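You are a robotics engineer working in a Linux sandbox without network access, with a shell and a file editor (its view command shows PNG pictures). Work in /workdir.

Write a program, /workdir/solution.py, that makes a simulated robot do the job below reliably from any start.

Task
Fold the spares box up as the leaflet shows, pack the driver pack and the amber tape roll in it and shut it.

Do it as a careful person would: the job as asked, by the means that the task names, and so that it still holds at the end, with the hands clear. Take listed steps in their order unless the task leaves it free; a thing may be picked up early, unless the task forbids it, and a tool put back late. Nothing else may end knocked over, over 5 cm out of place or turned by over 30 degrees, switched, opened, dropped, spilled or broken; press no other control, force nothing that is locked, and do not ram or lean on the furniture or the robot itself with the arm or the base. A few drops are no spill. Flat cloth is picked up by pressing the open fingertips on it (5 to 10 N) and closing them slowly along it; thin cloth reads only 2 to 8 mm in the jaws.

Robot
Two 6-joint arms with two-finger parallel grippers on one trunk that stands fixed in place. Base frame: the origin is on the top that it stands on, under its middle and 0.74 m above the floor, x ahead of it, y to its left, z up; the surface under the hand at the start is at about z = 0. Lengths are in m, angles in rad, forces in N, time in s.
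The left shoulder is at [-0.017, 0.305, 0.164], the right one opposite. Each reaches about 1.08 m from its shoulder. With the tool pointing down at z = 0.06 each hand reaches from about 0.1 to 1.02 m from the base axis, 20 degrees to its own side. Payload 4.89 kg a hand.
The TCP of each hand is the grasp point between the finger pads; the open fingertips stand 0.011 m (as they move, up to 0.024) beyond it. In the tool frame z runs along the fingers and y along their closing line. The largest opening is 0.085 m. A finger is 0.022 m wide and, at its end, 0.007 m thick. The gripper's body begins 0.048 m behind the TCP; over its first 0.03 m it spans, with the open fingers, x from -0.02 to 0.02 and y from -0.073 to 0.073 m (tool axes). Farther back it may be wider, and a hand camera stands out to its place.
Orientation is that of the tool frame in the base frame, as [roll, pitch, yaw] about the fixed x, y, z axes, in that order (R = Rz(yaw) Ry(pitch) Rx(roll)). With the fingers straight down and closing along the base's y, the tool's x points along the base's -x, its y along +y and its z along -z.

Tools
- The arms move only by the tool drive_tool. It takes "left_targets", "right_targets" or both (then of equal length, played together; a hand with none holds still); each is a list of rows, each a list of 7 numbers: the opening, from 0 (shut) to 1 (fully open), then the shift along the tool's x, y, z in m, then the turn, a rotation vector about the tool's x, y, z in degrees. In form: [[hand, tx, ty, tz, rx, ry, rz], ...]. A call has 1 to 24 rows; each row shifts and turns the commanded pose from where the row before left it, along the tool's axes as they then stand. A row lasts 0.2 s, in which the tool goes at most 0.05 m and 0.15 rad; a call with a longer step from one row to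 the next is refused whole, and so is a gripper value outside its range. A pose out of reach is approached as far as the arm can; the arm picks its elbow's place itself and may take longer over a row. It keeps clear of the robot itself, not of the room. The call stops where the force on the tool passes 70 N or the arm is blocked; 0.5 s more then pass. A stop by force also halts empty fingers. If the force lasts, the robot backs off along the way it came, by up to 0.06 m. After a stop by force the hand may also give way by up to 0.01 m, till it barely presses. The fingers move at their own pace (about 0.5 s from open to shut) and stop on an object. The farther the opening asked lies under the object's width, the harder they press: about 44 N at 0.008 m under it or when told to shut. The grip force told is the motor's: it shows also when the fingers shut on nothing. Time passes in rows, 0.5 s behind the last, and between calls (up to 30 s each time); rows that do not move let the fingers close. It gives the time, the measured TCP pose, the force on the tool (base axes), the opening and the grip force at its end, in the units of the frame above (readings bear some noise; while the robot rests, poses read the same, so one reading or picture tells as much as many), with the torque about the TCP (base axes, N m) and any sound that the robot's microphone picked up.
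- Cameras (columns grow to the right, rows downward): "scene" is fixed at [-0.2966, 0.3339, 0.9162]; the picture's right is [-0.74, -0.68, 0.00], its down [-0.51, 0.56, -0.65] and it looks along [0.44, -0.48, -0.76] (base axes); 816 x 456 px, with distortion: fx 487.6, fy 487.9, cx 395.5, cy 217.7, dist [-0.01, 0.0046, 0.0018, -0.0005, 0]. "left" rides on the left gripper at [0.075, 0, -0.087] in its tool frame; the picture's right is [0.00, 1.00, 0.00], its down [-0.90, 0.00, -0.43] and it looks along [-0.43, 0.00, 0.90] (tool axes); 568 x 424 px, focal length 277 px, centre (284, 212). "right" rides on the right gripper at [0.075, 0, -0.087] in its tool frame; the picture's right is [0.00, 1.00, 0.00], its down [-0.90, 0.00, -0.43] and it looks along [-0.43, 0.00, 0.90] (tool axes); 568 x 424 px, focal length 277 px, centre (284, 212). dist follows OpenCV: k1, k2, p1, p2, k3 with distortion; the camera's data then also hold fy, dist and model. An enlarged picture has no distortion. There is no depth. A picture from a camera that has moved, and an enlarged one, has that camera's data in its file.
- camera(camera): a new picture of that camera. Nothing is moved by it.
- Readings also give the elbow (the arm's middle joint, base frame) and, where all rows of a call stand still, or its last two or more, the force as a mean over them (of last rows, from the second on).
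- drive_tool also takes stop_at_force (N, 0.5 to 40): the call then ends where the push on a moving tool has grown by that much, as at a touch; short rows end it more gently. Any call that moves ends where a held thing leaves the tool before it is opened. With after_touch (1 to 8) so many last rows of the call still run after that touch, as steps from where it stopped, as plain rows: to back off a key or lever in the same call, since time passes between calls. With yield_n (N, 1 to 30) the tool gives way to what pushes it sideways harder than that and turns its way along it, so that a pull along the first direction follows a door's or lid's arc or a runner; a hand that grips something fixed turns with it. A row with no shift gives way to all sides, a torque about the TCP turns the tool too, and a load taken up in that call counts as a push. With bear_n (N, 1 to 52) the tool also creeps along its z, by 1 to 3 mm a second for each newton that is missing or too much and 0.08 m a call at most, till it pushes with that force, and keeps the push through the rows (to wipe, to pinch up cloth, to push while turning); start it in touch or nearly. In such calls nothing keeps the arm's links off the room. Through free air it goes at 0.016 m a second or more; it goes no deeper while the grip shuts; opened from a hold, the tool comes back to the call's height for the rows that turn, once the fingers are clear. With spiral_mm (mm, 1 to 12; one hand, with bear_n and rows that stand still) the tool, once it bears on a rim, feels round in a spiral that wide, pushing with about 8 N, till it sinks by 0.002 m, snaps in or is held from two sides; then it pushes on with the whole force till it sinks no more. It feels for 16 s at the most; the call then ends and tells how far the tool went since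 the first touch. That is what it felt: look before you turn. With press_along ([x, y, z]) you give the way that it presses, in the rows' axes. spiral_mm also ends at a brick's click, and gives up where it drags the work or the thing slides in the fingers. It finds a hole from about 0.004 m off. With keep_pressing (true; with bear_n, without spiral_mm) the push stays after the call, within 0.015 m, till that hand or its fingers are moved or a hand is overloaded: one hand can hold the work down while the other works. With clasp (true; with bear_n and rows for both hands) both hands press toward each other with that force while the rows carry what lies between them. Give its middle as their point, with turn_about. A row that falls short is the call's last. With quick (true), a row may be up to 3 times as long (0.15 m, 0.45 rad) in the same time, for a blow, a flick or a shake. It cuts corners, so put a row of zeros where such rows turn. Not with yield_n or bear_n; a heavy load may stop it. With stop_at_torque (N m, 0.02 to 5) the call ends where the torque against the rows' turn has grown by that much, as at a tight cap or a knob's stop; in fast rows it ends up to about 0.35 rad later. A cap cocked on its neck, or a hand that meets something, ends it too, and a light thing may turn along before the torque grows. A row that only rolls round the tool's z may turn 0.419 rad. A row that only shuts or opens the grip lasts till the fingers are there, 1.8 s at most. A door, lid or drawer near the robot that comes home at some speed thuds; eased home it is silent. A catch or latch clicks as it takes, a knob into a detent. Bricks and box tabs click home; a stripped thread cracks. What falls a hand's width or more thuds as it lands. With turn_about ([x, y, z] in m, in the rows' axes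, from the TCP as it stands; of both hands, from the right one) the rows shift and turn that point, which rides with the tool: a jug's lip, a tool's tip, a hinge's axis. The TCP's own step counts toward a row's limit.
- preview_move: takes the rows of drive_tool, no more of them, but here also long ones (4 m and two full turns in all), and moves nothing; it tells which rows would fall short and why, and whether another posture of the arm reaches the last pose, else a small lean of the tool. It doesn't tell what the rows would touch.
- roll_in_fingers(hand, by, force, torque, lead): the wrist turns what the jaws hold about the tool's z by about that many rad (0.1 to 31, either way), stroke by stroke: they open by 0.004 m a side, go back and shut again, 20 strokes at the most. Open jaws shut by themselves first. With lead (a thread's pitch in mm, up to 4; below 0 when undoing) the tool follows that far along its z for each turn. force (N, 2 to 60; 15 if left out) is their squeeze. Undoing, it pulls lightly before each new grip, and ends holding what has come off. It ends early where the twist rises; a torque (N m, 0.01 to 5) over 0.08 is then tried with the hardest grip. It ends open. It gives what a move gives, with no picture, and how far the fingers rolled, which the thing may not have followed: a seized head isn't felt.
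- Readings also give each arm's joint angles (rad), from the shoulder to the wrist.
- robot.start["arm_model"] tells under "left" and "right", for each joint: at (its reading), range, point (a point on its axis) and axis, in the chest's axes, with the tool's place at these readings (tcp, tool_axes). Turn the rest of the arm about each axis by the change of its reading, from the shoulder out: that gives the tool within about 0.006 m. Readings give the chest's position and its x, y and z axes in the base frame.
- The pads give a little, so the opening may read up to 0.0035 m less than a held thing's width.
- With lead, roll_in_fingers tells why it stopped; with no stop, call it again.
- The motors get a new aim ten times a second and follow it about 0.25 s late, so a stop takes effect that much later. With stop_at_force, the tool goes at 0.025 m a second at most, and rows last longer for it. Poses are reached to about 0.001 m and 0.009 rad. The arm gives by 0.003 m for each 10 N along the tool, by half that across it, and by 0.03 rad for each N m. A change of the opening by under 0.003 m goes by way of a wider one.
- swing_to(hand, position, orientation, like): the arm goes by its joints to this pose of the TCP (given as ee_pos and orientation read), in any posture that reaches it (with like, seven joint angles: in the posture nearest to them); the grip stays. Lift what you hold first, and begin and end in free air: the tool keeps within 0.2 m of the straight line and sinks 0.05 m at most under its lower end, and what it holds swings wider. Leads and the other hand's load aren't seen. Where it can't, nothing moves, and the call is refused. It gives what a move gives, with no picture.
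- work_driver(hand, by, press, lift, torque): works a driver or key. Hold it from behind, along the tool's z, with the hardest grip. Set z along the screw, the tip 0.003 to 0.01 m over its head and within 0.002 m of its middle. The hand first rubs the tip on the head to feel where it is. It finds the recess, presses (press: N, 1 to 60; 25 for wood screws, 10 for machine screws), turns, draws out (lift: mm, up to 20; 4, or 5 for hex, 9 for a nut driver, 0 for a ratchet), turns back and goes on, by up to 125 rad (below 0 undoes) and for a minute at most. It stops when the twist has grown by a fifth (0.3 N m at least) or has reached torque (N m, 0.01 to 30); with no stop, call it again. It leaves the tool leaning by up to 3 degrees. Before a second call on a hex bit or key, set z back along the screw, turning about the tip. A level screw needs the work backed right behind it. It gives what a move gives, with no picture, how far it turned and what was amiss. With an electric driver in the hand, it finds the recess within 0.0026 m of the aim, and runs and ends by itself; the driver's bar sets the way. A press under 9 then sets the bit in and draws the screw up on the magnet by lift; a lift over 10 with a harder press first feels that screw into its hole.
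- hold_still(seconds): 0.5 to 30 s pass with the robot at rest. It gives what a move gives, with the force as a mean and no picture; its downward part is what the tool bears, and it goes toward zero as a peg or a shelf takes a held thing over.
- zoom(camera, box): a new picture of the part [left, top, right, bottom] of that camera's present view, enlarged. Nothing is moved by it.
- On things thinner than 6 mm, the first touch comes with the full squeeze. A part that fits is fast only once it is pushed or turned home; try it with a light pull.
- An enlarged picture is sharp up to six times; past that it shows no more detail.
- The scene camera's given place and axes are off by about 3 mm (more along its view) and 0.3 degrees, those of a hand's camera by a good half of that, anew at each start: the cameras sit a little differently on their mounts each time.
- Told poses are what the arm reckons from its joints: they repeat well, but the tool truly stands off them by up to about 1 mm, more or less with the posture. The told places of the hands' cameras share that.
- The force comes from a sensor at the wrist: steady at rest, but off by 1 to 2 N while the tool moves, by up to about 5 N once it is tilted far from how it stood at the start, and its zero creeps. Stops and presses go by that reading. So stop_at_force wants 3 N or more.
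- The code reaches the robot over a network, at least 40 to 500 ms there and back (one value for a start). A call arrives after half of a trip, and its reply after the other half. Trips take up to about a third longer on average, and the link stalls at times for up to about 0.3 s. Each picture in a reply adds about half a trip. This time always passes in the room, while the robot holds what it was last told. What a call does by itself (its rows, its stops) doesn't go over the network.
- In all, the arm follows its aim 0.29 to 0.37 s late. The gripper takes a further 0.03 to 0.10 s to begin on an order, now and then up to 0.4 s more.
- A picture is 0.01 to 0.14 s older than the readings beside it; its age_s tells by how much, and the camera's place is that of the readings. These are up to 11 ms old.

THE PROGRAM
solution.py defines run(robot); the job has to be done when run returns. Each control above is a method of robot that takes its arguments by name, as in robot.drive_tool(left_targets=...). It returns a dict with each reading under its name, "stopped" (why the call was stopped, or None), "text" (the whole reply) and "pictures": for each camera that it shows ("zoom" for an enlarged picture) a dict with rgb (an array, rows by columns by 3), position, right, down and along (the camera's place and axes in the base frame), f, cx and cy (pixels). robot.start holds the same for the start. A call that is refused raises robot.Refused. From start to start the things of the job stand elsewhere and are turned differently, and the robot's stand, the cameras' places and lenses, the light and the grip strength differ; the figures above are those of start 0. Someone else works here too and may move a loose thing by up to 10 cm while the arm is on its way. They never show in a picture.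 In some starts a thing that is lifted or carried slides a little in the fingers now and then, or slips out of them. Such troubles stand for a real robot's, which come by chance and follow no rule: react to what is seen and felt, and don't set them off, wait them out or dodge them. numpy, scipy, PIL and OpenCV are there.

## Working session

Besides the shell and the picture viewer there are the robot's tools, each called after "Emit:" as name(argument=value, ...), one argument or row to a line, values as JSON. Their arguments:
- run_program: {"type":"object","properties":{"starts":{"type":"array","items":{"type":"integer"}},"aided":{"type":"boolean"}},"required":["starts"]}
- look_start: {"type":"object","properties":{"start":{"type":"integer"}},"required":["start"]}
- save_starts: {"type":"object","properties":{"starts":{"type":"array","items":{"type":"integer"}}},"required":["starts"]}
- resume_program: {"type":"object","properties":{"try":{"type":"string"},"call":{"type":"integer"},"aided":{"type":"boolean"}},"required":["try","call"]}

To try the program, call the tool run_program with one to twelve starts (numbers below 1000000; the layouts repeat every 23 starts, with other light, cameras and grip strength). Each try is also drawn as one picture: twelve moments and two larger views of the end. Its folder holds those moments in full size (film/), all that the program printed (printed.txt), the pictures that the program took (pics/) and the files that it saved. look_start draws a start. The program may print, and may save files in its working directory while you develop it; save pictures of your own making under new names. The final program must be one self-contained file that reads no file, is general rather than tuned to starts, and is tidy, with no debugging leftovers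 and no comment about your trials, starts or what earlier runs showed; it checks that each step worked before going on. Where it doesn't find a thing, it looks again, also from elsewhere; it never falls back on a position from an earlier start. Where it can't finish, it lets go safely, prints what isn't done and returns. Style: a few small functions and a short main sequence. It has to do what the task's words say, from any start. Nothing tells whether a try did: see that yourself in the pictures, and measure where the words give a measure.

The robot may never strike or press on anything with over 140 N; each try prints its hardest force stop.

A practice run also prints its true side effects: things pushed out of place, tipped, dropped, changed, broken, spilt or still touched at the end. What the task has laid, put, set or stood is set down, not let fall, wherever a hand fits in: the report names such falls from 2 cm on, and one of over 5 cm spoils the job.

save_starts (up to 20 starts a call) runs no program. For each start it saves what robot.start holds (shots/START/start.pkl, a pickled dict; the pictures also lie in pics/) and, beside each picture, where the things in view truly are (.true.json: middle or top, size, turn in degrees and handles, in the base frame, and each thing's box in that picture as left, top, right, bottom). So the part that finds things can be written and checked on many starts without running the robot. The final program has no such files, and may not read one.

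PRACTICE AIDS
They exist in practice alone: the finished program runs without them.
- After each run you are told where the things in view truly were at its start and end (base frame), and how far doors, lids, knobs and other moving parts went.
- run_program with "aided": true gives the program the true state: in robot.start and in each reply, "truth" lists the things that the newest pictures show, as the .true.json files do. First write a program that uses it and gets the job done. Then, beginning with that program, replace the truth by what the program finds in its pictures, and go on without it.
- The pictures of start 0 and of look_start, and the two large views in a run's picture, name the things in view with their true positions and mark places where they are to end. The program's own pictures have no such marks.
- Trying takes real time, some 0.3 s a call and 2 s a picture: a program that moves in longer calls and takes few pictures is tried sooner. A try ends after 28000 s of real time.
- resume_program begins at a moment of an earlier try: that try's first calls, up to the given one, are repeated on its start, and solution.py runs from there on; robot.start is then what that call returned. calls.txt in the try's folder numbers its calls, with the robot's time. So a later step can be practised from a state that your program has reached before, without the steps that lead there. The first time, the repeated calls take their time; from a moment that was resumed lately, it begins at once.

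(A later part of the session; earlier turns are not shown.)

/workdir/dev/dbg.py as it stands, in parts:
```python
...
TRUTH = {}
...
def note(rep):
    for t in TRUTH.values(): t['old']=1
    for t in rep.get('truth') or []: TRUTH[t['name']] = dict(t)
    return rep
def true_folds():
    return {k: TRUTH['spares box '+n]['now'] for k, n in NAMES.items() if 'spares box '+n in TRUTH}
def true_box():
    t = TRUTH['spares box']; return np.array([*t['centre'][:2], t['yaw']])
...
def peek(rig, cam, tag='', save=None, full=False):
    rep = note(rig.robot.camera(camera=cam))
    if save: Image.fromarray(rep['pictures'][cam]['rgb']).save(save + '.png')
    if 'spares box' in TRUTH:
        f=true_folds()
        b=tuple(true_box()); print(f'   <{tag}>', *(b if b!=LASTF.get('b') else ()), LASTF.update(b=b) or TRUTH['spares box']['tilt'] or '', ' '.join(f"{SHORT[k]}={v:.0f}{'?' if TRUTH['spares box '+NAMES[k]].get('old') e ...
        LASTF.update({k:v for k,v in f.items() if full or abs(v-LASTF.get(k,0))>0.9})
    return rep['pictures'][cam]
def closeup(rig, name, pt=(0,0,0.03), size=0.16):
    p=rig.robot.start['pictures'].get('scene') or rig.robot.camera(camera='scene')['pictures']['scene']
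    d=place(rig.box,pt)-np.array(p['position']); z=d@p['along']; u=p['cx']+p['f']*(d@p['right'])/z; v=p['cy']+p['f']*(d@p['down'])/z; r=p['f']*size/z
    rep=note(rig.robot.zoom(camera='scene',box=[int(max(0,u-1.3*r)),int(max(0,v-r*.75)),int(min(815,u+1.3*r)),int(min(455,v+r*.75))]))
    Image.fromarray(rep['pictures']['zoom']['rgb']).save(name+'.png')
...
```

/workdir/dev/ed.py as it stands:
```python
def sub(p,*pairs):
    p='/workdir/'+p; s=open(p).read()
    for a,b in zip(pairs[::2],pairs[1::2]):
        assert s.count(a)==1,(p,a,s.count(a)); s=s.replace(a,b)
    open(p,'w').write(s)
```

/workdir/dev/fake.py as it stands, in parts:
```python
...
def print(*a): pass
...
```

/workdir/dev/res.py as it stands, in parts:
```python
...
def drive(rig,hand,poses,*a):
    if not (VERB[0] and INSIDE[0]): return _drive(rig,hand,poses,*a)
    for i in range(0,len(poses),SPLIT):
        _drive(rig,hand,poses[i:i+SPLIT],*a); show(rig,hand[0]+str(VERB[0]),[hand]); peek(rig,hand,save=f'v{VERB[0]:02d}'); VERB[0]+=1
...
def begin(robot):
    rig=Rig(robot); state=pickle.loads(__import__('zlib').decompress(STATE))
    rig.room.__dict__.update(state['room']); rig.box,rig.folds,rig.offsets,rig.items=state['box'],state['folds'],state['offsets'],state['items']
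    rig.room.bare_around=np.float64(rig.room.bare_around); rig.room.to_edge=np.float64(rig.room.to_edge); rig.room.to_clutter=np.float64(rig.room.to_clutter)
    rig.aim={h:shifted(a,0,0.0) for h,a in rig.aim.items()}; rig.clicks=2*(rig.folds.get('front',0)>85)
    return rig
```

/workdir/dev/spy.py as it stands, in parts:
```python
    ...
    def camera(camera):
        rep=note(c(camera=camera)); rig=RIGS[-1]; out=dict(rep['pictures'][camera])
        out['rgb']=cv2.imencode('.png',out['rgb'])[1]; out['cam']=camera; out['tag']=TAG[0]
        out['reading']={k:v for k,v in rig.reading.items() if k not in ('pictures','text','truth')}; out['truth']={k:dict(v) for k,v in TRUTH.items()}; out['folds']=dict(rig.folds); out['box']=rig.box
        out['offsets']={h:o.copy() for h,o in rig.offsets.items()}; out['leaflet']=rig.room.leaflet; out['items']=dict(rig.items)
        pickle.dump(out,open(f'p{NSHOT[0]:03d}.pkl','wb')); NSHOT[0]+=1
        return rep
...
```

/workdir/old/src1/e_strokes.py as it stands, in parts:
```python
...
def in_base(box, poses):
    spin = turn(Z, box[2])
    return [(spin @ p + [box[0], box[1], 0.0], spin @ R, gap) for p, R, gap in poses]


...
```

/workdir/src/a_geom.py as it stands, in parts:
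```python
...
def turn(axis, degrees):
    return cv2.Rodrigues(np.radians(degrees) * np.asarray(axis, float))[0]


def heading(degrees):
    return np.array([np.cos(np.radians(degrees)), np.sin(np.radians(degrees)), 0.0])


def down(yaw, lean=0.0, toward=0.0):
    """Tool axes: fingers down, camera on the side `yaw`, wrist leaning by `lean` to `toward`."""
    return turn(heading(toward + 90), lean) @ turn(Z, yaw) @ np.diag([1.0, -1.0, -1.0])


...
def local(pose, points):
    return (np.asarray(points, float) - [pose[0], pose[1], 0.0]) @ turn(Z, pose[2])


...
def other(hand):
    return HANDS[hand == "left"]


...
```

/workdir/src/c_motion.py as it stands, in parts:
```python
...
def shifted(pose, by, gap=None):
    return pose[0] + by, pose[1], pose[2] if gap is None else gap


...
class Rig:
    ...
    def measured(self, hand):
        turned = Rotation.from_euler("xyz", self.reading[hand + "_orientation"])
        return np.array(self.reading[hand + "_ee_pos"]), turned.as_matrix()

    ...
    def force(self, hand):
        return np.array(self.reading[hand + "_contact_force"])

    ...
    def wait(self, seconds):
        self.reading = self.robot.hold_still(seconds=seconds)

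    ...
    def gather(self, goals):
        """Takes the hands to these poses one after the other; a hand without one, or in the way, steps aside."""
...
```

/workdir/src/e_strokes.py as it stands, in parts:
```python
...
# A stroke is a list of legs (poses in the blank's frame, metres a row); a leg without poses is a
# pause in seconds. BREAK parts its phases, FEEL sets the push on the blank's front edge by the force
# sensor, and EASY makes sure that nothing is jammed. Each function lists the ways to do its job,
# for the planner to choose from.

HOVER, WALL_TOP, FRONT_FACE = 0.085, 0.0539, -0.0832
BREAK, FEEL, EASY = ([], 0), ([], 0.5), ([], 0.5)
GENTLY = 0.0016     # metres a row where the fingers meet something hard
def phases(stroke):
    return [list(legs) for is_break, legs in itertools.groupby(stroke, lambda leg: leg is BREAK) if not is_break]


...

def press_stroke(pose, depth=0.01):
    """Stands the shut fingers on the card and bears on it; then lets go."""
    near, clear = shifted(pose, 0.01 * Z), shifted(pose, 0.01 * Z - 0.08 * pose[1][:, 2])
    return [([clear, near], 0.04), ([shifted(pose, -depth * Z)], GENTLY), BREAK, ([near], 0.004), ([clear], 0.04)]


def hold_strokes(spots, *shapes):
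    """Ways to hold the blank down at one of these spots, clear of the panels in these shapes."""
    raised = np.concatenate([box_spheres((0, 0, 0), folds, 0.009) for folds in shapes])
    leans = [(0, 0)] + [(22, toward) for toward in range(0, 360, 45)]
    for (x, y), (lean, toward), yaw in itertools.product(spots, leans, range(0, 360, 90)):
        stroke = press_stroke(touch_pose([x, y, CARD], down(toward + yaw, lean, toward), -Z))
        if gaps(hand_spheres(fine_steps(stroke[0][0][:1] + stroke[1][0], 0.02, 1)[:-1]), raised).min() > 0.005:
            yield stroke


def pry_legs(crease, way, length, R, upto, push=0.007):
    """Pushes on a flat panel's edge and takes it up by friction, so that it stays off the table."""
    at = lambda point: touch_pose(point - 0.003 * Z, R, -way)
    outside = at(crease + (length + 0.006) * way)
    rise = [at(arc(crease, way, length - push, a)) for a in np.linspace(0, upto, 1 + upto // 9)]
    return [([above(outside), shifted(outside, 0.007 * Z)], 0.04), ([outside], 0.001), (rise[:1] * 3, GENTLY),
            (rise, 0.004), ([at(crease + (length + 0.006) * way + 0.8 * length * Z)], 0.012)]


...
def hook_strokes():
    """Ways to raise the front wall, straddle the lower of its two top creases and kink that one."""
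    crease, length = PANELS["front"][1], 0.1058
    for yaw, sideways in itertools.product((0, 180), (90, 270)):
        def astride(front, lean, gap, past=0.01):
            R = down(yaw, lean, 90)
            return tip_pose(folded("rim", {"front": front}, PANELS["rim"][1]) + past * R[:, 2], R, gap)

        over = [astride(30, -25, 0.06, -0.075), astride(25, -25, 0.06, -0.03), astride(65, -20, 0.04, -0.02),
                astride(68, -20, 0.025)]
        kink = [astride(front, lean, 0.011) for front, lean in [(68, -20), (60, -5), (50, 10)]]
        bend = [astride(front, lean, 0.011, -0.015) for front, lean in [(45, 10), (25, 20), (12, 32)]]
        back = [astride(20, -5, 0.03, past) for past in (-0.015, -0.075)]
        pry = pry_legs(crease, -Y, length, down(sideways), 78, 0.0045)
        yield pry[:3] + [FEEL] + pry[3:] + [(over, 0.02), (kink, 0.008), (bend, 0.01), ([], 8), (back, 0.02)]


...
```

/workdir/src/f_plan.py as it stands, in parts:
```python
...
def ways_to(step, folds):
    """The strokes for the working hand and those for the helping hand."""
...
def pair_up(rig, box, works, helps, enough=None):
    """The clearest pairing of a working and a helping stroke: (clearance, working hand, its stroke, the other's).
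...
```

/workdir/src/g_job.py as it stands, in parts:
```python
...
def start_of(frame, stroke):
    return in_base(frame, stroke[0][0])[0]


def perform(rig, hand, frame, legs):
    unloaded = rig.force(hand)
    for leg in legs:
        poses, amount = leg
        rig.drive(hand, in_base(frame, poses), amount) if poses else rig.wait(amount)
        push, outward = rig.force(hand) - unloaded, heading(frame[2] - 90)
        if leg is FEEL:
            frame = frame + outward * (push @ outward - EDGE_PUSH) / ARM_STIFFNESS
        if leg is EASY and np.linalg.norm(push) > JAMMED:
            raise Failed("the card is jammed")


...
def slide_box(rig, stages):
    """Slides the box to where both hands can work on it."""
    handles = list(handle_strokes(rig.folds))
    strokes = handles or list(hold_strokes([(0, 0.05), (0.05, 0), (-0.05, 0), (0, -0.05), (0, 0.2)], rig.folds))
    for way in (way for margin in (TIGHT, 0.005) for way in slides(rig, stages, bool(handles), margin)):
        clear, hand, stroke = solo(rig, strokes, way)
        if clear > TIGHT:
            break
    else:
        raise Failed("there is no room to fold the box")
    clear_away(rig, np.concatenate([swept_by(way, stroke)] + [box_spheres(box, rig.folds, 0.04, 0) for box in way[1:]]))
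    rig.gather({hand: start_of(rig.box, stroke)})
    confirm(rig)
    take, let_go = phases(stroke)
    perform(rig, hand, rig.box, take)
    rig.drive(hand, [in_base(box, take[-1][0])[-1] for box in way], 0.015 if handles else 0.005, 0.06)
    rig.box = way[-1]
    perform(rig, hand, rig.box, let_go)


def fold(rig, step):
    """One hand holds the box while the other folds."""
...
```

```bash
cd /workdir; awk '$2>405 && $2<430 || $2>465 && $2<490' runs/087_start18/calls.txt | tr '\n' ';'; echo; for r in 082 087; do for d in runs/${r}_*; do awk -v d=$d '/^# /{s=$0} /passed its limit/{print d, s, $2,$3,$6,$7,$(NF-3),$(NF-2),$(NF-1),$NF}' $d/log.txt; done; done; cat dev/dbg.py
```

```text
178 405.5 s hold_still;179 405.6 s camera;180 405.7 s camera;181 407.1 s drive_tool;182 410.3 s drive_tool;183 411.6 s drive_tool;184 413.7 s drive_tool;185 415.5 s drive_tool;186 417.1 s drive_tool;187 419.9 s drive_tool;188 421.0 s hold_still;189 426.4 s drive_tool;205 465.4 s drive_tool;206 466.4 s hold_still;207 466.4 s camera;208 466.6 s camera;209 468.0 s drive_tool;210 471.2 s drive_tool;211 472.4 s drive_tool;212 474.7 s drive_tool;213 475.9 s drive_tool;214 477.5 s drive_tool;215 481.8 s drive_tool;216 482.8 s hold_still;217 488.2 s drive_tool;
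runs/082_start0 # carry driver pack t=113 right row 12 [ 0.0931 -0.2136 0.0292]
runs/082_start0 # wing+ t=983 left row 5 a [0.0259 0.1498 0.0244]
runs/082_start0 # shut t=1232 right row 4 limit [0.4188 0.271 0.0741]
runs/082_start10 # flap t=961 right row 7 [ 0.1727 -0.0996 0.0234]
runs/082_start12 # carry amber tape roll t=99 left row 10 limit [0.1112 0.2025 0.0266]
runs/082_start12 # carry amber tape roll t=103 left row 19 limit [0.1403 0.2018 0.0259]
runs/082_start12 # side+ t=258 left row 5 a [0.0618 0.1442 0.0275]
runs/082_start12 # side+ t=273 left row 3 a [0.0639 0.1426 0.0243]
runs/082_start12 # hook t=562 left row 5 a [0.2379 0.1636 0.0244]
runs/082_start12 # flap t=857 right row 5 [ 0.0875 -0.1316 0.0239]
runs/082_start12 # shut t=1026 left row 4 a [0.3291 0.2375 0.0739]
runs/082_start5 # wing+ t=948 right row 5 [ 0.0843 -0.1196 0.0233]
runs/082_start7 # side+ t=265 right row 7 0.0374 -0.1449 0.024 ]
runs/082_start7 # flap t=877 right row 5 [ 0.0623 -0.1416 0.0249]
runs/082_start9 # flap t=673 right row 6 [ 0.1334 -0.1241 0.0237]
runs/082_start9 # shut t=914 left row 4 a [0.3292 0.3376 0.0737]
runs/087_start13 # slide t=193 left row 8 a [0.1875 0.1225 0.0271]
runs/087_start13 # slide t=196 left row 12 limit [0.19 0.125 0.0269]
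runs/087_start13 # slide t=200 left row 19 limit [0.1881 0.1222 0.0267]
runs/087_start13 # slide again, as arm was now the measured one).
runs/087_start13 # side+ t=330 left row 5 a [0.0573 0.151 0.0238]
runs/087_start13 # wing+ t=846 left row 7 a [0.1057 0.1204 0.0266]
runs/087_start13 # flap t=908 right row 6 0.1386 -0.0867 0.024 ]
runs/087_start16 # wing+ t=667 right row 4 [ 0.09 -0.1428 0.0237]
runs/087_start18 # hook t=416 left row 7 [0.221 0.1051 0.024 ]
runs/087_start18 # hook t=476 left row 4 a [0.22 0.1085 0.0242]
runs/087_start25 # wing+ t=684 right row 5 [ 0.1566 -0.171 0.0238]
runs/087_start37 # slide t=100 left row 5 a [0.1268 0.2103 0.0292]


# ---- development aids
import builtins, time, pickle
from PIL import Image
np.set_printoptions(precision=4, suppress=True, linewidth=200)
def print(*a):
    with open('log.txt', 'a') as f: builtins.print(*a, file=f)
TRUTH = {}
NAMES = {'side-':'left side','side+':'right side','front ear-':'left front ear','front ear+':'right front ear','back ear-':'left back ear','back ear+':'right back ear','front':'front wall','rim':'wall top','inner':'inner wall','back':'back wall','lid':'lid','wing-':'left lid wing','wing+':'right lid wing','flap':'lid flap'}
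SHORT = dict(zip(NAMES,'S- S+ FE- FE+ BE- BE+ FR RIM IN BK LID W- W+ FL'.split()))
def note(rep):
    for t in TRUTH.values(): t['old']=1
    for t in rep.get('truth') or []: TRUTH[t['name']] = dict(t)
    return rep
def true_folds():
    return {k: TRUTH['spares box '+n]['now'] for k, n in NAMES.items() if 'spares box '+n in TRUTH}
def true_box():
    t = TRUTH['spares box']; return np.array([*t['centre'][:2], t['yaw']])
def true_leaflet():
    t = TRUTH.get('box leaflet')
    return None if t is None else np.array([*place((*t['centre'][:2], t['yaw']), [0, -0.0965, 0])[:2], t['yaw']])
LASTF={}
def peek(rig, cam, tag='', save=None, full=False):
    rep = note(rig.robot.camera(camera=cam))
    if save: Image.fromarray(rep['pictures'][cam]['rgb']).save(save + '.png')
    if 'spares box' in TRUTH:
        f=true_folds()
        b=tuple(true_box()); print(f'   <{tag}>', *(b if b!=LASTF.get('b') else ()), LASTF.update(b=b) or TRUTH['spares box']['tilt'] or '', ' '.join(f"{SHORT[k]}={v:.0f}{'?' if TRUTH['spares box '+NAMES[k]].get('old') else ''}" for k, v in f.items() if full or abs(v-LASTF.get(k,0)) > 0.9))
        LASTF.update({k:v for k,v in f.items() if full or abs(v-LASTF.get(k,0))>0.9})
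    return rep['pictures'][cam]
def closeup(rig, name, pt=(0,0,0.03), size=0.16):
    p=rig.robot.start['pictures'].get('scene') or rig.robot.camera(camera='scene')['pictures']['scene']
    d=place(rig.box,pt)-np.array(p['position']); z=d@p['along']; u=p['cx']+p['f']*(d@p['right'])/z; v=p['cy']+p['f']*(d@p['down'])/z; r=p['f']*size/z
    rep=note(rig.robot.zoom(camera='scene',box=[int(max(0,u-1.3*r)),int(max(0,v-r*.75)),int(min(815,u+1.3*r)),int(min(455,v+r*.75))]))
    Image.fromarray(rep['pictures']['zoom']['rgb']).save(name+'.png')
def show(rig, tag='', hands=HANDS):
    out = f"{tag}"
    Q = turn(Z, -rig.box[2]) if rig.box is not None else np.eye(3); f = lambda v: ','.join(f'{round(x)}' for x in v)
    for h in hands:
        out += f" e={f(Q @ (rig.measured(h)[0] - rig.aim[h][0]) * 1000)} F={f(Q @ rig.force(h))} o={rig.opening(h)*1000:.0f} g={rig.reading[h+chr(95)+"grasp_force"]:.0f}"
    extra=[l for l in rig.reading['text'].split('\n') if not l.startswith(('left_','right_','t:','chest','left joints','right joints','stops so far'))]
    print(out, *extra)
RIGS=[]
NSHOT=[0]
def keep(rig, cam, tag=''):
    rep=note(rig.robot.camera(camera=cam)); pic=dict(rep['pictures'][cam]); out=dict(pic)
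    out['rgb']=cv2.imencode('.png',pic['rgb'])[1]; out['cam']=cam; out['tag']=tag
    out['reading']={k:v for k,v in rig.reading.items() if k not in ('pictures','text','truth')}; out['truth']={k:dict(v) for k,v in TRUTH.items()}; out['folds']=dict(rig.folds); out['box']=rig.box
    pickle.dump(out,open(f'p{NSHOT[0]:03d}.pkl','wb')); NSHOT[0]+=1
    return pic
```

```bash
cd /workdir; dev/at 87 18 hook; cat > dev/t2.py <<'E'
SPLIT=99
def _run(robot):
    rig=begin(robot); VERB[0]=1
    d=robot.drive_tool
    def dt(**k):
        r=d(**k); h=list(k)[0][:-8]
        if r[h+'_ee_pos'][2]<0.035: print('   call',h,len(k[h+'_targets']),np.round(1000*local(rig.box,r[h+'_ee_pos']),1),np.round(turn(Z,-rig.box[2])@r[h+'_contact_force'],1),np.round(r[other(h)+'_contact_force'],1),r['stopped'])
        return r
    robot.drive_tool=dt
    fold(rig,'hook')
E
dev/b spy state res t2
```

```text
175 399.3 s camera hook [  0.289  -0.081 199.986] {'side-': 85, 'side+': 84, 'front ear-': 80, 'front ear+': 72, 'back ear-': 88, 'back ear+': 88}
```

Emit:
resume_program(
  try="087_start18",
  call=175,
  aided=true,
)

```text
start 18: the program ran to its end; ended at 457 s after 37 calls; force stops 1, the hardest at 70 N; side effects: none; picture: runs/088_start18/film.png
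truly, at the start (base frame, m): spares box middle [0.161, -0.044, 0.002], turned 173.0 degrees; spares box inside top [0.161, -0.045, 0.003], turned 173.0 degrees; amber tape roll middle [0.254, 0.224, 0.008], turned -159.0 degrees; box leaflet middle [0.532, -0.064, 0.133], turned -70.0 degrees; spares box left front ear middle [0.285, 0.05, 0.002], turned to -0.0 degrees (shut 90.0, open 0.0); spares box left side middle [0.273, -0.057, 0.002], turned to 0.0 degrees (shut 90.0, open 0.0); clogged hot end middle [0.38, 1.07, 0.06], turned -90.0 degrees; spares box left back ear middle [0.26, -0.163, 0.002], turned to 0.0 degrees (shut 90.0, open 0.0); spares box front wall middle [0.174, 0.063, 0.002], turned to -0.0 degrees (shut 90.0, open 0.0); spares box wall top middle [0.177, 0.092, 0.002], turned to -0.0 degrees (shut 90.0, open 0.0); new hot end middle [0.38, 1.11, 0.06], turned -90.0 degrees; spares box inner wall middle [0.181, 0.12, 0.002], turned to -0.0 degrees (shut 90.0, open 0.0)
truly, at the end (base frame, m): spares box middle [0.287, -0.082, 0.002], turned -160.0 degrees; spares box inside top [0.288, -0.084, 0.004], turned -160.0 degrees; amber tape roll middle [0.254, 0.224, 0.008], turned -159.0 degrees; spares box wall top middle [0.241, 0.046, 0.003], turned to -0.7 degrees (shut 90.0, open 0.0); spares box back wall middle [0.324, -0.183, 0.002], turned to 0.3 degrees (shut 90.0, open 0.0); spares box inner wall middle [0.231, 0.073, 0.002], turned to -0.6 degrees (shut 90.0, open 0.0); spares box front wall middle [0.25, 0.019, 0.003], turned to -0.2 degrees (shut 90.0, open 0.0); spares box left front ear middle [0.315, 0.016, 0.031], turned to 81.9 degrees (shut 90.0, open 0.0); spares box right front ear middle [0.202, -0.025, 0.031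], turned to 81.1 degrees (shut 90.0, open 0.0); spares box left back ear middle [0.371, -0.135, 0.03], turned to 90.1 degrees (shut 90.0, open 0.0); spares box right back ear middle [0.257, -0.177, 0.03], turned to 89.6 degrees (shut 90.0, open 0.0); spares box lid middle [0.358, -0.279, 0.002], turned to 0.0 degrees (shut 90.0, open 0.0); spares box left lid wing middle [0.455, -0.247, 0.002], turned to 0.1 degrees (shut 90.0, open 0.0); spares box right lid wing middle [0.264, -0.317, 0.002], turned to 0.2 degrees (shut 90.0, open 0.0); spares box left side middle [0.371, -0.052, 0.028], turned to 84.6 degrees (shut 90.0, open 0.0); spares box right side middle [0.203, -0.113, 0.028], turned to 84.0 degrees (shut 90.0, open 0.0)
truly, parts that move: spares box left front ear turns from 90 (shut) to 0 (open) degrees: -0 at the start, -13.8 to 139.1 on the way, 81.9 at the end; spares box left side turns from 90 (shut) to 0 (open) degrees: 0 at the start, 0 to 141.3 on the way, 84.6 at the end; spares box left back ear turns from 90 (shut) to 0 (open) degrees: 0 at the start, -13.8 to 151.5 on the way, 90.1 at the end; spares box front wall turns from 90 (shut) to 0 (open) degrees: -0 at the start, -0.8 to 0.1 on the way, -0.2 at the end; spares box wall top turns from 90 (shut) to 0 (open) degrees: -0 at the start, -1 to 0.8 on the way, -0.7 at the end; spares box inner wall turns from 90 (shut) to 0 (open) degrees: -0 at the start, -0.7 to -0 on the way, -0.6 at the end; spares box right front ear turns from 90 (shut) to 0 (open) degrees: -0 at the start, -11.8 to 137 on the way, 81.1 at the end; spares box right side turns from 90 (shut) to 0 (open) degrees: 0 at the start, 0 to 140.3 on the way, 84 at the end
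```

```bash
cd /workdir; dev/l
```

```text
#### /workdir/runs/088_start18
# hook
r1 e=0,1,0 F=-1,1,1 o=0 g=26 <> 0.288 -0.082 -160.0  S-=85 S+=84 FE-=82 FE+=81 BE-=90 BE+=90
   call right 13 [ -1.5 117.6  25.4] [ 6.8 -2.5 27.2] [-0.1 -0.2 -0.1] None
r2 e=-1,0,8 F=7,-2,27 o=0 g=27 <>  
   call left 3 [   1.2 -205.3   29.3] [ 0.6 -0.2  0.7] [-7.2  0.1 27.2] None
l3 e=1,-1,1 F=1,0,1 o=0 g=26 <>  
   call left 7 [   0.5 -204.2   24.1] [ 0.5 -2.3  6.2] [-6.9 -0.1 27.1] None
l4 e=1,0,2 F=1,-2,6 o=0 g=26 <>  
    ! t=415 left stopped in row 6 (left hand): the force on the tool passed its limit a [0.2203 0.1057 0.0243]
   call left 9 [   0.3 -198.9   24.3] [ 0.6 -0.1  0.3] [ 0.5 -0.7  4.5] stopped in row 6 (left hand): the force on the tool passed its limit at 70 N (the readings are from after the stop); the commanded pose is now the m
   call right 5 [ -1.6 118.   25.2] [ 0.8 -0.2 29.3] [0.4 0.2 0.7] None
r5 e=-2,1,8 F=1,0,29 o=0 g=27 <>  
   call left 12 [   0.2 -198.    24.3] [  0.1 -18.9  13.6] [-0.6 -0.8 29.1] None
l6 e=0,-4,2 F=0,-19,14 o=0 g=23 <>  
l7 e=0,0,0 F=0,0,0 o=0 g=26 <> 1 
l8 e=0,1,-1 F=0,-1,0 o=0 g=27 <> 1 
l9 e=0,1,-1 F=0,0,-1 o=25 g=0 <> 1 
l10 e=0,0,1 F=0,0,1 o=11 g=0 <> 1 
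l11 e=0,0,0 F=0,-2,2 o=11 g=0 <> 1 
l12 e=-1,0,0 F=0,0,0 o=30 g=0 <> 1 
r13 e=0,-1,-1 F=-1,0,0 o=0 g=27 <> 0.287 -0.082 -160.0  
r14 e=1,-1,-1 F=-1,0,0 o=0 g=26 <>  
end t 456.6 cpu 4
```

```bash
cd /workdir; for k in 0 12 9; do grep -A3 "# shut" runs/082_start$k/log.txt | cut -c1-200; done; awk '$2>895 && $2<925' runs/082_start9/calls.txt | tr '\n' ';'; grep -n "def guide_strokes" -A12 runs/082_start9/solution.py | cut -c1-150
```

```text
# shut
    ! t=1180 right stopped in row 20 (right hand): the arm was blocked (forearm on someth [ 0.4362 -0.029   0.5056]
  FAILED in fold : the right arm was held up (stopped in row 20 (right hand): t
Looking again, as the right arm was held up (stopped in row 20 (right hand): the arm was blocked (forearm on something outside); the commanded pose is now the measured one).
--
# shut
    ! t=1232 right stopped in row 4 (right hand): the force on the tool passed its limit  [0.4188 0.271  0.0741]
   <t=1270 p113 0.325,0.242,109 n=2 a=1.00> e=2.3,5.6,0.5 BK=88/94 LID=92/89 FL=88/61
# shut
   <t=1340 p117 0.325,0.242,109 n=2 a=1.00> e=1.8,5.7,0.5 FL=88/61
# shut
   <t=1409 p121 0.325,0.240,109 n=2 a=1.00> e=0.1,5.2,0.5 
end t 1409.2 cpu 74
# shut
    ! t=1026 left stopped in row 4 (left hand): the force on the tool passed its limit a [0.3291 0.2375 0.0739]
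   <t=1067 p94 0.282,0.155,149 n=2 a=1.00> e=-0.9,-0.3,0.1 BK=88/88 LID=92/89 FL=87/88
end t 1067.3 cpu 58
# shut
    ! t=914 left stopped in row 4 (left hand): the force on the tool passed its limit a [0.3292 0.3376 0.0737]
   <t=953 p85 0.302,0.248,163 n=2 a=1.00> e=-0.4,0.1,0.2 BK=88/87 LID=92/92 FL=88/88
end t 952.6 cpu 52
413 896.3 s drive_tool;414 899.4 s drive_tool;415 901.0 s drive_tool;416 906.5 s drive_tool;417 909.8 s drive_tool;418 912.6 s drive_tool;419 913.9 s drive_tool;420 915.9 s drive_tool;421 917.4 s drive_tool;422 918.9 s drive_tool;423 922.4 s drive_tool;424 924.2 s drive_tool;887:def guide_strokes():
888-    """Ways for the hand at the front to hold the tray, steer the flap in and press the lid home."""
889-    R, upright = down(-90, 22, -90), down(-90, 8, -90)
890-    hold = press_stroke(shifted(tip_pose([0, FRONT_FACE, WALL_TOP], R), 0.004 * R[:, 0]), 0.009)
891-    guide = lambda *spots: [touch_pose([0, y, z], upright, Y) for y, z in spots]
892-    on_lid = lambda *heights: [touch_pose([0, -0.053, WALL_TOP + z], R, -Z) for z in heights]
893-    yield hold[:-1] + [(guide((-0.11, 0.085)), 0.012), BREAK,
894-                       (guide((-0.088, 0.085), (-0.078, 0.078), (-0.07, 0.07), (-0.07, 0.06)), 0.005), BREAK,
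895-                       (guide((-0.09, 0.062), (-0.09, 0.115)) + on_lid(0.06, 0.035), 0.01),
896-                       (on_lid(0.002), 0.004), ([], 10), BREAK, (on_lid(0.012), GENTLY), (on_lid(0.07), 0.02)]
897-
898-
899-def handle_strokes(folds):
```

```bash
cd /workdir/dev && python3 - <<'E'
from ed import sub
sub('src/e_strokes.py','''# pause in seconds. BREAK parts its phases, FEEL sets the push on the blank's front edge by the force
# sensor, and EASY makes sure that nothing is jammed. Each function lists the ways to do its job,
# for the planner to choose from.
''','''# pause in seconds. BREAK parts its phases, SKIM lifts the next leg just off the table as it is felt,
# FEEL sets the push on the blank's front edge by the force sensor, and EASY makes sure that nothing
# is jammed. Each function lists the ways to do its job, for the planner to choose from.
''','''BREAK, FEEL, EASY = ([], 0), ([], 0.5), ([], 0.5)''','''BREAK, SKIM, FEEL, EASY = (([], 0.5) for _ in range(4))''',
'''([outside], 0.001), (rise[:1] * 3, GENTLY),
            (rise, 0.004), ([at''','''([outside], 0.001), SKIM, ([outside] + rise[:1] * 3, GENTLY),
            (rise[1:], 0.004), ([at''',
'''pry[:3] + [FEEL] + pry[3:]''','''pry[:-2] + [FEEL] + pry[-2:]''',
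'''def press_stroke(pose, depth=0.01):''','''def press_stroke(pose, depth):''',
'''def hold_strokes(spots, *shapes):''','''def hold_strokes(spots, *shapes, depth=0.01):''',
'''down(toward + yaw, lean, toward), -Z))''','''down(toward + yaw, lean, toward), -Z), depth)''')
sub('src/g_job.py','''    unloaded = rig.force(hand)
    for leg in legs:
        poses, amount = leg
        rig.drive(hand, in_base(frame, poses), amount) if poses else rig.wait(amount)
        push, outward = rig.force(hand) - unloaded, heading(frame[2] - 90)
''','''    unloaded, lift = rig.force(hand), 0.0
    for leg in legs:
        poses, amount = leg
        rig.drive(hand, [shifted(pose, lift * Z) for pose in in_base(frame, poses)], amount) if poses else rig.wait(amount)
        push, outward = rig.force(hand) - unloaded, heading(frame[2] - 90)
        lift = rig.measured(hand)[0][2] - rig.aim[hand][0][2] + 0.0007 if leg is SKIM else 0.0
''','''(0, 0.2)], rig.folds))''','''(0, 0.2)], rig.folds, depth=0.005))''')
E
cd ..; dev/b spy state res t2
```

```text
(no output)
```

Emit:
resume_program(
  try="087_start18",
  call=175,
  aided=true,
)

```text
start 18: the program ran to its end; ended at 453 s after 35 calls; force stops 0; side effects: none; picture: runs/089_start18/film.png
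truly, at the start (base frame, m): spares box middle [0.161, -0.044, 0.002], turned 173.0 degrees; spares box inside top [0.161, -0.045, 0.003], turned 173.0 degrees; amber tape roll middle [0.254, 0.224, 0.008], turned -159.0 degrees; box leaflet middle [0.532, -0.064, 0.133], turned -70.0 degrees; spares box left front ear middle [0.285, 0.05, 0.002], turned to -0.0 degrees (shut 90.0, open 0.0); spares box left side middle [0.273, -0.057, 0.002], turned to 0.0 degrees (shut 90.0, open 0.0); clogged hot end middle [0.38, 1.07, 0.06], turned -90.0 degrees; spares box left back ear middle [0.26, -0.163, 0.002], turned to 0.0 degrees (shut 90.0, open 0.0); spares box front wall middle [0.174, 0.063, 0.002], turned to -0.0 degrees (shut 90.0, open 0.0); spares box wall top middle [0.177, 0.092, 0.002], turned to -0.0 degrees (shut 90.0, open 0.0); new hot end middle [0.38, 1.11, 0.06], turned -90.0 degrees; spares box inner wall middle [0.181, 0.12, 0.002], turned to -0.0 degrees (shut 90.0, open 0.0)
truly, at the end (base frame, m): spares box middle [0.289, -0.083, 0.002], turned -160.0 degrees; spares box inside top [0.289, -0.084, 0.003], turned -160.0 degrees; amber tape roll middle [0.254, 0.224, 0.008], turned -159.0 degrees; spares box wall top middle [0.242, 0.045, 0.002], turned to 0.5 degrees (shut 90.0, open 0.0); spares box back wall middle [0.325, -0.183, 0.002], turned to 0.2 degrees (shut 90.0, open 0.0); spares box inner wall middle [0.232, 0.072, 0.002], turned to -0.8 degrees (shut 90.0, open 0.0); spares box front wall middle [0.252, 0.018, 0.002], turned to -0.4 degrees (shut 90.0, open 0.0); spares box right front ear middle [0.203, -0.026, 0.03], turned to 81.1 degrees (shut 90.0, open 0.0); spares box left front ear middle [0.317, 0.015, 0.03],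 turned to 81.9 degrees (shut 90.0, open 0.0); spares box right back ear middle [0.258, -0.177, 0.03], turned to 89.7 degrees (shut 90.0, open 0.0); spares box left back ear middle [0.372, -0.135, 0.03], turned to 90.2 degrees (shut 90.0, open 0.0); spares box lid middle [0.361, -0.279, 0.002], turned to -0.0 degrees (shut 90.0, open 0.0); spares box right lid wing middle [0.266, -0.317, 0.002], turned to 0.2 degrees (shut 90.0, open 0.0); spares box left lid wing middle [0.457, -0.247, 0.002], turned to 0.1 degrees (shut 90.0, open 0.0); spares box right side middle [0.205, -0.113, 0.027], turned to 84.0 degrees (shut 90.0, open 0.0); spares box left side middle [0.372, -0.052, 0.027], turned to 84.6 degrees (shut 90.0, open 0.0)
truly, parts that move: spares box left front ear turns from 90 (shut) to 0 (open) degrees: -0 at the start, -0 to 82 on the way, 81.9 at the end; spares box left side turns from 90 (shut) to 0 (open) degrees: 0 at the start, 0 to 84.7 on the way, 84.6 at the end; spares box left back ear turns from 90 (shut) to 0 (open) degrees: 0 at the start, 0 to 90.2 on the way, 90.2 at the end; spares box front wall turns from 90 (shut) to 0 (open) degrees: -0 at the start, -0.6 to 0.1 on the way, -0.4 at the end; spares box wall top turns from 90 (shut) to 0 (open) degrees: -0 at the start, -0 to 0.8 on the way, 0.5 at the end; spares box inner wall turns from 90 (shut) to 0 (open) degrees: -0 at the start, -1 to -0 on the way, -0.8 at the end; spares box right back ear turns from 90 (shut) to 0 (open) degrees: 89.7 at the start, 89.7 to 89.7 on the way, 89.7 at the end; spares box right front ear turns from 90 (shut) to 0 (open) degrees: 81.1 at the start, 81.1 to 81.1 on the way, 81.1 at the end
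```

```bash
cd /workdir; dev/l; cat dev/v4.py; cat dev/data.py
```

```text
#### /workdir/runs/089_start18
# hook
r1 e=-1,0,1 F=0,0,0 o=0 g=27 <> 0.288 -0.082 -160.0  S-=85 S+=84 FE-=82 FE+=81 BE-=90 BE+=90
   call right 13 [ -1.3 118.2  25.3] [ 6.5 -2.3 27.1] [ 0.  -0.3  0.1] None
r2 e=-1,1,8 F=7,-2,27 o=0 g=26 <>  
   call left 3 [   0.4 -204.9   29.1] [ 0.3 -0.2  0.9] [-7.   0.4 27.2] None
l3 e=0,0,0 F=0,0,1 o=0 g=26 <>  
   call left 7 [   0.2 -204.5   24.1] [ 1.1 -1.9  6.4] [-6.6  0.3 27. ] None
l4 e=0,0,2 F=1,-2,6 o=0 g=26 <>  
   call left 11 [   0.4 -197.4   24.7] [-1.  -9.4  0.5] [-4.1 -2.5 26.3] None
l5 e=0,-3,0 F=-1,-9,0 o=0 g=23 <> 0.288 -0.083 -160.0  
l6 e=0,-1,0 F=0,-1,0 o=0 g=27 <> 0.289 -0.083 -160.0  IN=-1
l7 e=0,0,1 F=0,-1,0 o=0 g=26 <>  
l8 e=1,0,0 F=0,0,-1 o=24 g=0 <>  
l9 e=1,0,1 F=0,0,1 o=10 g=0 <>  
l10 e=1,0,0 F=-1,-1,3 o=10 g=0 <>  
l11 e=1,0,0 F=0,0,-1 o=30 g=0 <>  
r12 e=-1,1,0 F=-1,0,0 o=0 g=26 <>  
r13 e=-1,0,0 F=0,0,0 o=0 g=27 <>  
end t 453.3 cpu 3
from data import *
import time
def test(run,start,i,n=2):
    P=pics(run,start)[i-n+1:i+1]; p=P[-1]; V=views_of(P,p['offsets'],p['leaflet']); T=truth(p)
    f={**p['folds'],**LOCKED,**SHUT}; before={**f,'back':6,'lid':0,'flap':68}
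    for sh in (before,{**before,'back':47,'lid':46},{**before,'back':45,'lid':25}):
      for guess in [p['box'],find_blank(V,sh)]:
        at=fit_box(V,guess,sh,sizes=(16,8,4,2,1))[1]
        t=time.time(); _,b,g=fit_box(V,at,sh,['back','lid','flap','wing-','wing+'],(8,4,2,1,0.5)); print(run,start,i,err(at,T['box']),err(b,T['box']),'a=%.2f'%agreement(V,b,g),round(box_score(V,b,g)),[(round(T['folds'].get(k,0)),round(g.get(k,0))) for k in ('back','lid','flap')],round(time.time()-t))
for a in [(82,2,107,4),(82,2,81)]: test(*a)
from lay import *
np.set_printoptions(precision=3,suppress=True,linewidth=200)
def load(f):
    d=pickle.load(open(f,'rb')); d['rgb']=cv2.imdecode(d['rgb'],1); d['file']=f; return d
def pics(run,start='*'): return [load(f) for f in sorted(glob.glob(f'/workdir/runs/{int(run):03d}_start{start}/p*.pkl'))]
def sheet_rgb(ims,c=3,w=None):
    w=w or ims[0].shape[1]; h=int(ims[0].shape[0]*w/ims[0].shape[1])
    sheet([cv2.resize(np.ascontiguousarray(i[:,:,::-1]),(w,h),interpolation=cv2.INTER_AREA) for i in ims],c)
if __name__=='__main__':
    P=pics(sys.argv[1],sys.argv[2]); idx=[int(a) for a in sys.argv[3:]] or range(len(P))
    sheet_rgb([cv2.putText(P[i]['rgb'].copy(),f"{i} {P[i]['tag']}",(5,15),0,0.5,(255,0,0)) for i in idx],3 if len(idx)!=4 else 2,520)
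class Bag: pass
def views_of(P,offsets=None,leaflet=None):
    offsets=offsets or {h:np.zeros(3) for h in HANDS}; V=[]
    for p in P:
        h=p['cam']
        if h=='scene': continue
        r=p['reading']; sp=lambda h:arm_spheres(h,np.delete(r[h+'_joint angles'],2),r[h+'_opening'])
        v=View(p,offsets[h],np.r_[FEET,sp(h)[:23],sp(other(h))],r[h+'_opening']); v.hide_leaflet(leaflet); v.p=p; V.append(v)
    return V
NAMES = {'side-':'left side','side+':'right side','front ear-':'left front ear','front ear+':'right front ear','back ear-':'left back ear','back ear+':'right back ear','front':'front wall','rim':'wall top','inner':'inner wall','back':'back wall','lid':'lid','wing-':'left lid wing','wing+':'right lid wing','flap':'lid flap'}
def truth(p):
    T=p['truth']; g=lambda n: None if n not in T else np.array([*T[n]['centre'][:2],T[n]['yaw']],float); L=g('box leaflet')
    return dict(box=g('spares box'),pack=g(PACK),roll=g(ROLL),leaflet=None if L is None else np.array([*place(L,[0,-0.0965,0])[:2],L[2]]),folds={k:T['spares box '+n]['now'] for k,n in NAMES.items() if 'spares box '+n in T})
def err(a,b,m=360):
    if a is None or b is None: return f'{a}/{b}'
    return '%.1f,%.1f,%.1f'%(*(1000*(a-b)[:2]),(a[2]-b[2]+m/2)%m-m/2)
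def overlay(v,solids,name=None):
    im=v.p['rgb'].copy() if name is None else cv2.cvtColor(np.uint8(127+120*v.layers[name]),cv2.COLOR_GRAY2RGB)
    for c in solids: cv2.polylines(im,[cv2.convexHull(np.int32(16*v.project(c)))],True,(255,0,0),1,cv2.LINE_AA,4)
    return im
```

```bash
cd /workdir; cat > dev/t2.py <<'E'
SPLIT=99
def _run(robot):
    rig=begin(robot)
    d=robot.drive_tool
    def dt(**k):
        r=d(**k); h=list(k)[0][:-8]
        if r[h+'_ee_pos'][2]<0.06: print('   call',h,len(k[h+'_targets']),np.round(1000*local(rig.box,r[h+'_ee_pos']),1),np.round(turn(Z,-rig.box[2])@r[h+'_contact_force'],1),np.round(turn(Z,-rig.box[2])@r[h+'_ft_torque'],2),np.round(turn(Z,-rig.box[2])@r[other(h)+'_contact_force'],1),np.round(np.degrees(r[h+'_orientation']),1),r['stopped'] or '')
        return r
    robot.drive_tool=dt
    _, hand, stroke, hold = pair_up(rig, rig.box, *map(Choice, ways_to('hook', rig.folds)))
    rig.gather({hand: start_of(rig.box, stroke), other(hand): start_of(rig.box, hold)})
    perform(rig,other(hand),rig.box,phases(hold)[0]); perform(rig,hand,rig.box,stroke[:5])
    peek(rig,hand,save='a0'); closeup(rig,'z0',(0,-0.19,0.01),0.05)
    for i in range(6):
        rig.drive(hand,[shifted(rig.aim[hand],0.001*Z)]); peek(rig,hand)
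    closeup(rig,'z1',(0,-0.19,0.01),0.05)
E
dev/b spy state res t2
```

```text
(no output)
```

Emit:
resume_program(
  try="087_start18",
  call=175,
  aided=true,
)

```text
start 18: the program ran to its end; ended at 423 s after 26 calls; force stops 0; side effects: spares box inner is still touched; spares box back is still touched; picture: runs/090_start18/film.png
truly, at the start (base frame, m): spares box middle [0.161, -0.044, 0.002], turned 173.0 degrees; spares box inside top [0.161, -0.045, 0.003], turned 173.0 degrees; amber tape roll middle [0.254, 0.224, 0.008], turned -159.0 degrees; box leaflet middle [0.532, -0.064, 0.133], turned -70.0 degrees; spares box left front ear middle [0.285, 0.05, 0.002], turned to -0.0 degrees (shut 90.0, open 0.0); spares box left side middle [0.273, -0.057, 0.002], turned to 0.0 degrees (shut 90.0, open 0.0); clogged hot end middle [0.38, 1.07, 0.06], turned -90.0 degrees; spares box left back ear middle [0.26, -0.163, 0.002], turned to 0.0 degrees (shut 90.0, open 0.0); spares box front wall middle [0.174, 0.063, 0.002], turned to -0.0 degrees (shut 90.0, open 0.0); spares box wall top middle [0.177, 0.092, 0.002], turned to -0.0 degrees (shut 90.0, open 0.0); new hot end middle [0.38, 1.11, 0.06], turned -90.0 degrees; spares box inner wall middle [0.181, 0.12, 0.002], turned to -0.0 degrees (shut 90.0, open 0.0)
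truly, at the end (base frame, m): spares box middle [0.289, -0.083, 0.002], turned -160.0 degrees; spares box inside top [0.289, -0.085, 0.004], turned -160.0 degrees; amber tape roll middle [0.254, 0.224, 0.008], turned -159.0 degrees; spares box back wall middle [0.326, -0.184, 0.001], turned to 0.6 degrees (shut 90.0, open 0.0); spares box inner wall middle [0.232, 0.071, 0.007], turned to 0.1 degrees (shut 90.0, open 0.0); spares box wall top middle [0.242, 0.045, 0.006], turned to 0.3 degrees (shut 90.0, open 0.0); spares box left back ear middle [0.372, -0.136, 0.03], turned to 90.2 degrees (shut 90.0, open 0.0); spares box right back ear middle [0.259, -0.178, 0.03], turned to 89.7 degrees (shut 90.0, open 0.0); spares box lid middle [0.361, -0.28, 0.002], turned to 0.2 degrees (shut 90.0, open 0.0); spares box front wall middle [0.252, 0.018, 0.004], turned to 1.7 degrees (shut 90.0, open 0.0); spares box right front ear middle [0.204, -0.027, 0.032], turned to 81.1 degrees (shut 90.0, open 0.0); spares box left front ear middle [0.317, 0.015, 0.031], turned to 81.9 degrees (shut 90.0, open 0.0); spares box left lid wing middle [0.457, -0.247, 0.002], turned to 0.1 degrees (shut 90.0, open 0.0); spares box right lid wing middle [0.267, -0.318, 0.002], turned to 0.2 degrees (shut 90.0, open 0.0); spares box left side middle [0.372, -0.053, 0.028], turned to 84.7 degrees (shut 90.0, open 0.0); spares box right side middle [0.205, -0.114, 0.028], turned to 84.1 degrees (shut 90.0, open 0.0)
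truly, parts that move: spares box left front ear turns from 90 (shut) to 0 (open) degrees: -0 at the start, -0 to 82 on the way, 81.9 at the end; spares box left side turns from 90 (shut) to 0 (open) degrees: 0 at the start, 0 to 84.7 on the way, 84.7 at the end; spares box left back ear turns from 90 (shut) to 0 (open) degrees: 0 at the start, 0 to 90.2 on the way, 90.2 at the end; spares box front wall turns from 90 (shut) to 0 (open) degrees: -0 at the start, -0 to 1.7 on the way, 1.7 at the end; spares box wall top turns from 90 (shut) to 0 (open) degrees: -0 at the start, -0 to 0.8 on the way, 0.3 at the end; spares box inner wall turns from 90 (shut) to 0 (open) degrees: -0 at the start, -0 to 0.1 on the way, 0.1 at the end; spares box right back ear turns from 90 (shut) to 0 (open) degrees: 89.7 at the start, 89.7 to 89.7 on the way, 89.7 at the end; spares box right front ear turns from 90 (shut) to 0 (open) degrees: 81.1 at the start, 81.1 to 81.1 on the way, 81.1 at the end
```

```bash
cd /workdir; dev/l
```

```text
#### /workdir/runs/090_start18
   call right 3 [ -1.  117.5  37.8] [-0.5  0.2  0.3] [ 0.01 -0.04  0.04] [-0.8 -0.9  0.9] [ 158.2    0.  -159.8] 
   call right 13 [ -1.4 118.2  25.4] [ 6.5 -2.5 26.9] [-0.23 -0.18  0.05] [-0.2  0.2  0.1] [ 157.7    0.1 -159.9] 
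   call left 3 [   0.7 -204.4   29. ] [-0.2  0.4  0.1] [-0.04 -0.01  0.03] [ 6.1 -2.9 26.6] [-179.9   -0.2  110. ] 
   call left 7 [   0.7 -204.2   24.4] [ 0.4 -1.3  5.9] [-0.01 -0.06  0.04] [ 6.2 -2.5 26.8] [180.   0. 110.] 
   call left 12 [   0.4 -197.5   24.7] [-1.1 -9.7 -0.3] [-0.13 -0.08  0.03] [ 4.7  1.3 26.4] [-179.9   -0.8  110. ]  <> 0.288 -0.082 -160.0  S-=85 S+=84 FE-=82 FE+=81 BE-=90 BE+=90
   call left 1 [   0.5 -197.    24.9] [ -1.  -10.4   0.1] [-0.15 -0.12  0.02] [ 3.3  2.5 26. ] [-179.9   -0.8  110. ]  <> 0.289 -0.083 -160.0  
   call left 1 [   0.8 -197.    26.1] [-1.6 -9.   0. ] [-0.07 -0.01  0.03] [ 3.3  2.2 25.8] [-180.    -0.7  110.1]  <>  
   call left 1 [   0.9 -196.9   27.4] [-1.4 -8.8 -0.1] [-0.11  0.02  0.03] [ 3.2  2.6 25.8] [-180.    -0.7  110.1]  <>  FR=1
   call left 1 [   0.6 -196.9   28.4] [-2.  -9.6 -0.3] [-0.03  0.02  0.03] [ 3.   3.  25.5] [-179.9   -0.7  110. ]  <>  
   call left 1 [   0.7 -196.6   29.7] [-1.9 -9.  -0.6] [-0.07 -0.01  0.03] [ 3.2  3.3 25.5] [-180.    -0.7  110.1]  <>  
   call left 1 [   0.8 -196.7   30.9] [ 0.1 -7.3 -0.6] [ 0.01 -0.04  0.01] [ 3.4  3.2 25.6] [-179.9   -0.6  110. ]  <> 1 
end t 422.4 cpu 2
```

```bash
cd /workdir; cat > dev/t2.py <<'E'
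def _run(robot):
    rig=begin(robot)
    _, hand, stroke, hold = pair_up(rig, rig.box, *map(Choice, ways_to('hook', rig.folds)))
    rig.gather({hand: start_of(rig.box, stroke), other(hand): start_of(rig.box, hold)})
    perform(rig,other(hand),rig.box,phases(hold)[0])
    Q=turn(Z,-rig.box[2]); inw=heading(rig.box[2]+90)
    st=lambda: '%.1f,%.1f F%.0f,%.0f |'%(*(1000*local(rig.box,rig.measured(hand)[0]))[1:],*(Q@rig.force(hand))[1:])
    for lift,push,speed,slope in [(.7,10.5,4,.16),(.7,10.5,4,0),(.7,10.5,1,.16),(.7,7,4,.16),(0,10.5,4,.16),(.7,15,4,.16),(.7,22,4,.16),(-1,22,4,.16),(1.5,10,4,.16)]:
        perform(rig,hand,rig.box,stroke[:2]); rig.wait(.5); o=[st()]
        p=shifted(rig.aim[hand],(rig.measured(hand)[0][2]-rig.aim[hand][0][2]+lift/1000)*Z)
        rig.drive(hand,[p]+[shifted(p,0.0105*inw)]*3,GENTLY); rig.wait(.5); o+=[st()]
        rig.drive(hand,[shifted(rig.aim[hand],inw*(push+rig.force(hand)@inw)/3200)],GENTLY); o+=[st()]
        rig.drive(hand,[shifted(rig.aim[hand],0.008*(Z+slope*inw))],speed/1000); o+=[st()]
        note(robot.camera(camera=hand)); f=true_folds()
        print(lift,push,speed,slope,*o,TRUTH['spares box inner wall']['centre'][2],[f[k] for k in ('back','front','rim','inner')],true_box())
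        rig.drive(hand,[shifted(rig.aim[hand],-0.012*inw)],0.004)
E
dev/b spy state res t2
```

```text
(no output)
```

Emit:
resume_program(
  try="087_start18",
  call=175,
  aided=true,
)

```text
start 18: the program ran to its end; ended at 518 s after 85 calls; force stops 0; side effects: spares box back is still touched; picture: runs/091_start18/film.png
truly, at the start (base frame, m): spares box middle [0.161, -0.044, 0.002], turned 173.0 degrees; spares box inside top [0.161, -0.045, 0.003], turned 173.0 degrees; amber tape roll middle [0.254, 0.224, 0.008], turned -159.0 degrees; box leaflet middle [0.532, -0.064, 0.133], turned -70.0 degrees; spares box left front ear middle [0.285, 0.05, 0.002], turned to -0.0 degrees (shut 90.0, open 0.0); spares box left side middle [0.273, -0.057, 0.002], turned to 0.0 degrees (shut 90.0, open 0.0); clogged hot end middle [0.38, 1.07, 0.06], turned -90.0 degrees; spares box left back ear middle [0.26, -0.163, 0.002], turned to 0.0 degrees (shut 90.0, open 0.0); spares box front wall middle [0.174, 0.063, 0.002], turned to -0.0 degrees (shut 90.0, open 0.0); spares box wall top middle [0.177, 0.092, 0.002], turned to -0.0 degrees (shut 90.0, open 0.0); new hot end middle [0.38, 1.11, 0.06], turned -90.0 degrees; spares box inner wall middle [0.181, 0.12, 0.002], turned to -0.0 degrees (shut 90.0, open 0.0)
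truly, at the end (base frame, m): spares box middle [0.289, -0.085, 0.002], turned -159.0 degrees; spares box inside top [0.29, -0.087, 0.003], turned -159.0 degrees; amber tape roll middle [0.254, 0.224, 0.008], turned -159.0 degrees; spares box back wall middle [0.327, -0.185, 0.001], turned to -0.0 degrees (shut 90.0, open 0.0); spares box inner wall middle [0.23, 0.068, 0.003], turned to 1.2 degrees (shut 90.0, open 0.0); spares box left back ear middle [0.374, -0.137, 0.03], turned to 90.1 degrees (shut 90.0, open 0.0); spares box right back ear middle [0.26, -0.18, 0.03], turned to 89.6 degrees (shut 90.0, open 0.0); spares box wall top middle [0.24, 0.042, 0.002], turned to 1.1 degrees (shut 90.0, open 0.0); spares box lid middle [0.364, -0.281, 0.002], turned to 0.3 degrees (shut 90.0, open 0.0); spares box front wall middle [0.251, 0.015, 0.002], turned to 0.4 degrees (shut 90.0, open 0.0); spares box left front ear middle [0.316, 0.013, 0.03], turned to 81.8 degrees (shut 90.0, open 0.0); spares box right front ear middle [0.203, -0.03, 0.03], turned to 81.0 degrees (shut 90.0, open 0.0); spares box left lid wing middle [0.46, -0.247, 0.002], turned to 0.1 degrees (shut 90.0, open 0.0); spares box right lid wing middle [0.27, -0.32, 0.002], turned to 0.2 degrees (shut 90.0, open 0.0); spares box left side middle [0.372, -0.053, 0.027], turned to 84.6 degrees (shut 90.0, open 0.0); spares box right side middle [0.206, -0.117, 0.027], turned to 84.0 degrees (shut 90.0, open 0.0)
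truly, parts that move: spares box left front ear turns from 90 (shut) to 0 (open) degrees: -0 at the start, -0 to 82 on the way, 81.8 at the end; spares box left side turns from 90 (shut) to 0 (open) degrees: 0 at the start, 0 to 84.7 on the way, 84.6 at the end; spares box left back ear turns from 90 (shut) to 0 (open) degrees: 0 at the start, 0 to 90.2 on the way, 90.1 at the end; spares box front wall turns from 90 (shut) to 0 (open) degrees: -0 at the start, -0 to 3.5 on the way, 0.4 at the end; spares box wall top turns from 90 (shut) to 0 (open) degrees: -0 at the start, -0 to 3.3 on the way, 1.1 at the end; spares box inner wall turns from 90 (shut) to 0 (open) degrees: -0 at the start, -0 to 3 on the way, 1.2 at the end; spares box right back ear turns from 90 (shut) to 0 (open) degrees: 89.7 at the start, 89.6 to 89.7 on the way, 89.6 at the end; spares box right front ear turns from 90 (shut) to 0 (open) degrees: 81.1 at the start, 81 to 81.1 on the way, 81 at the end
```

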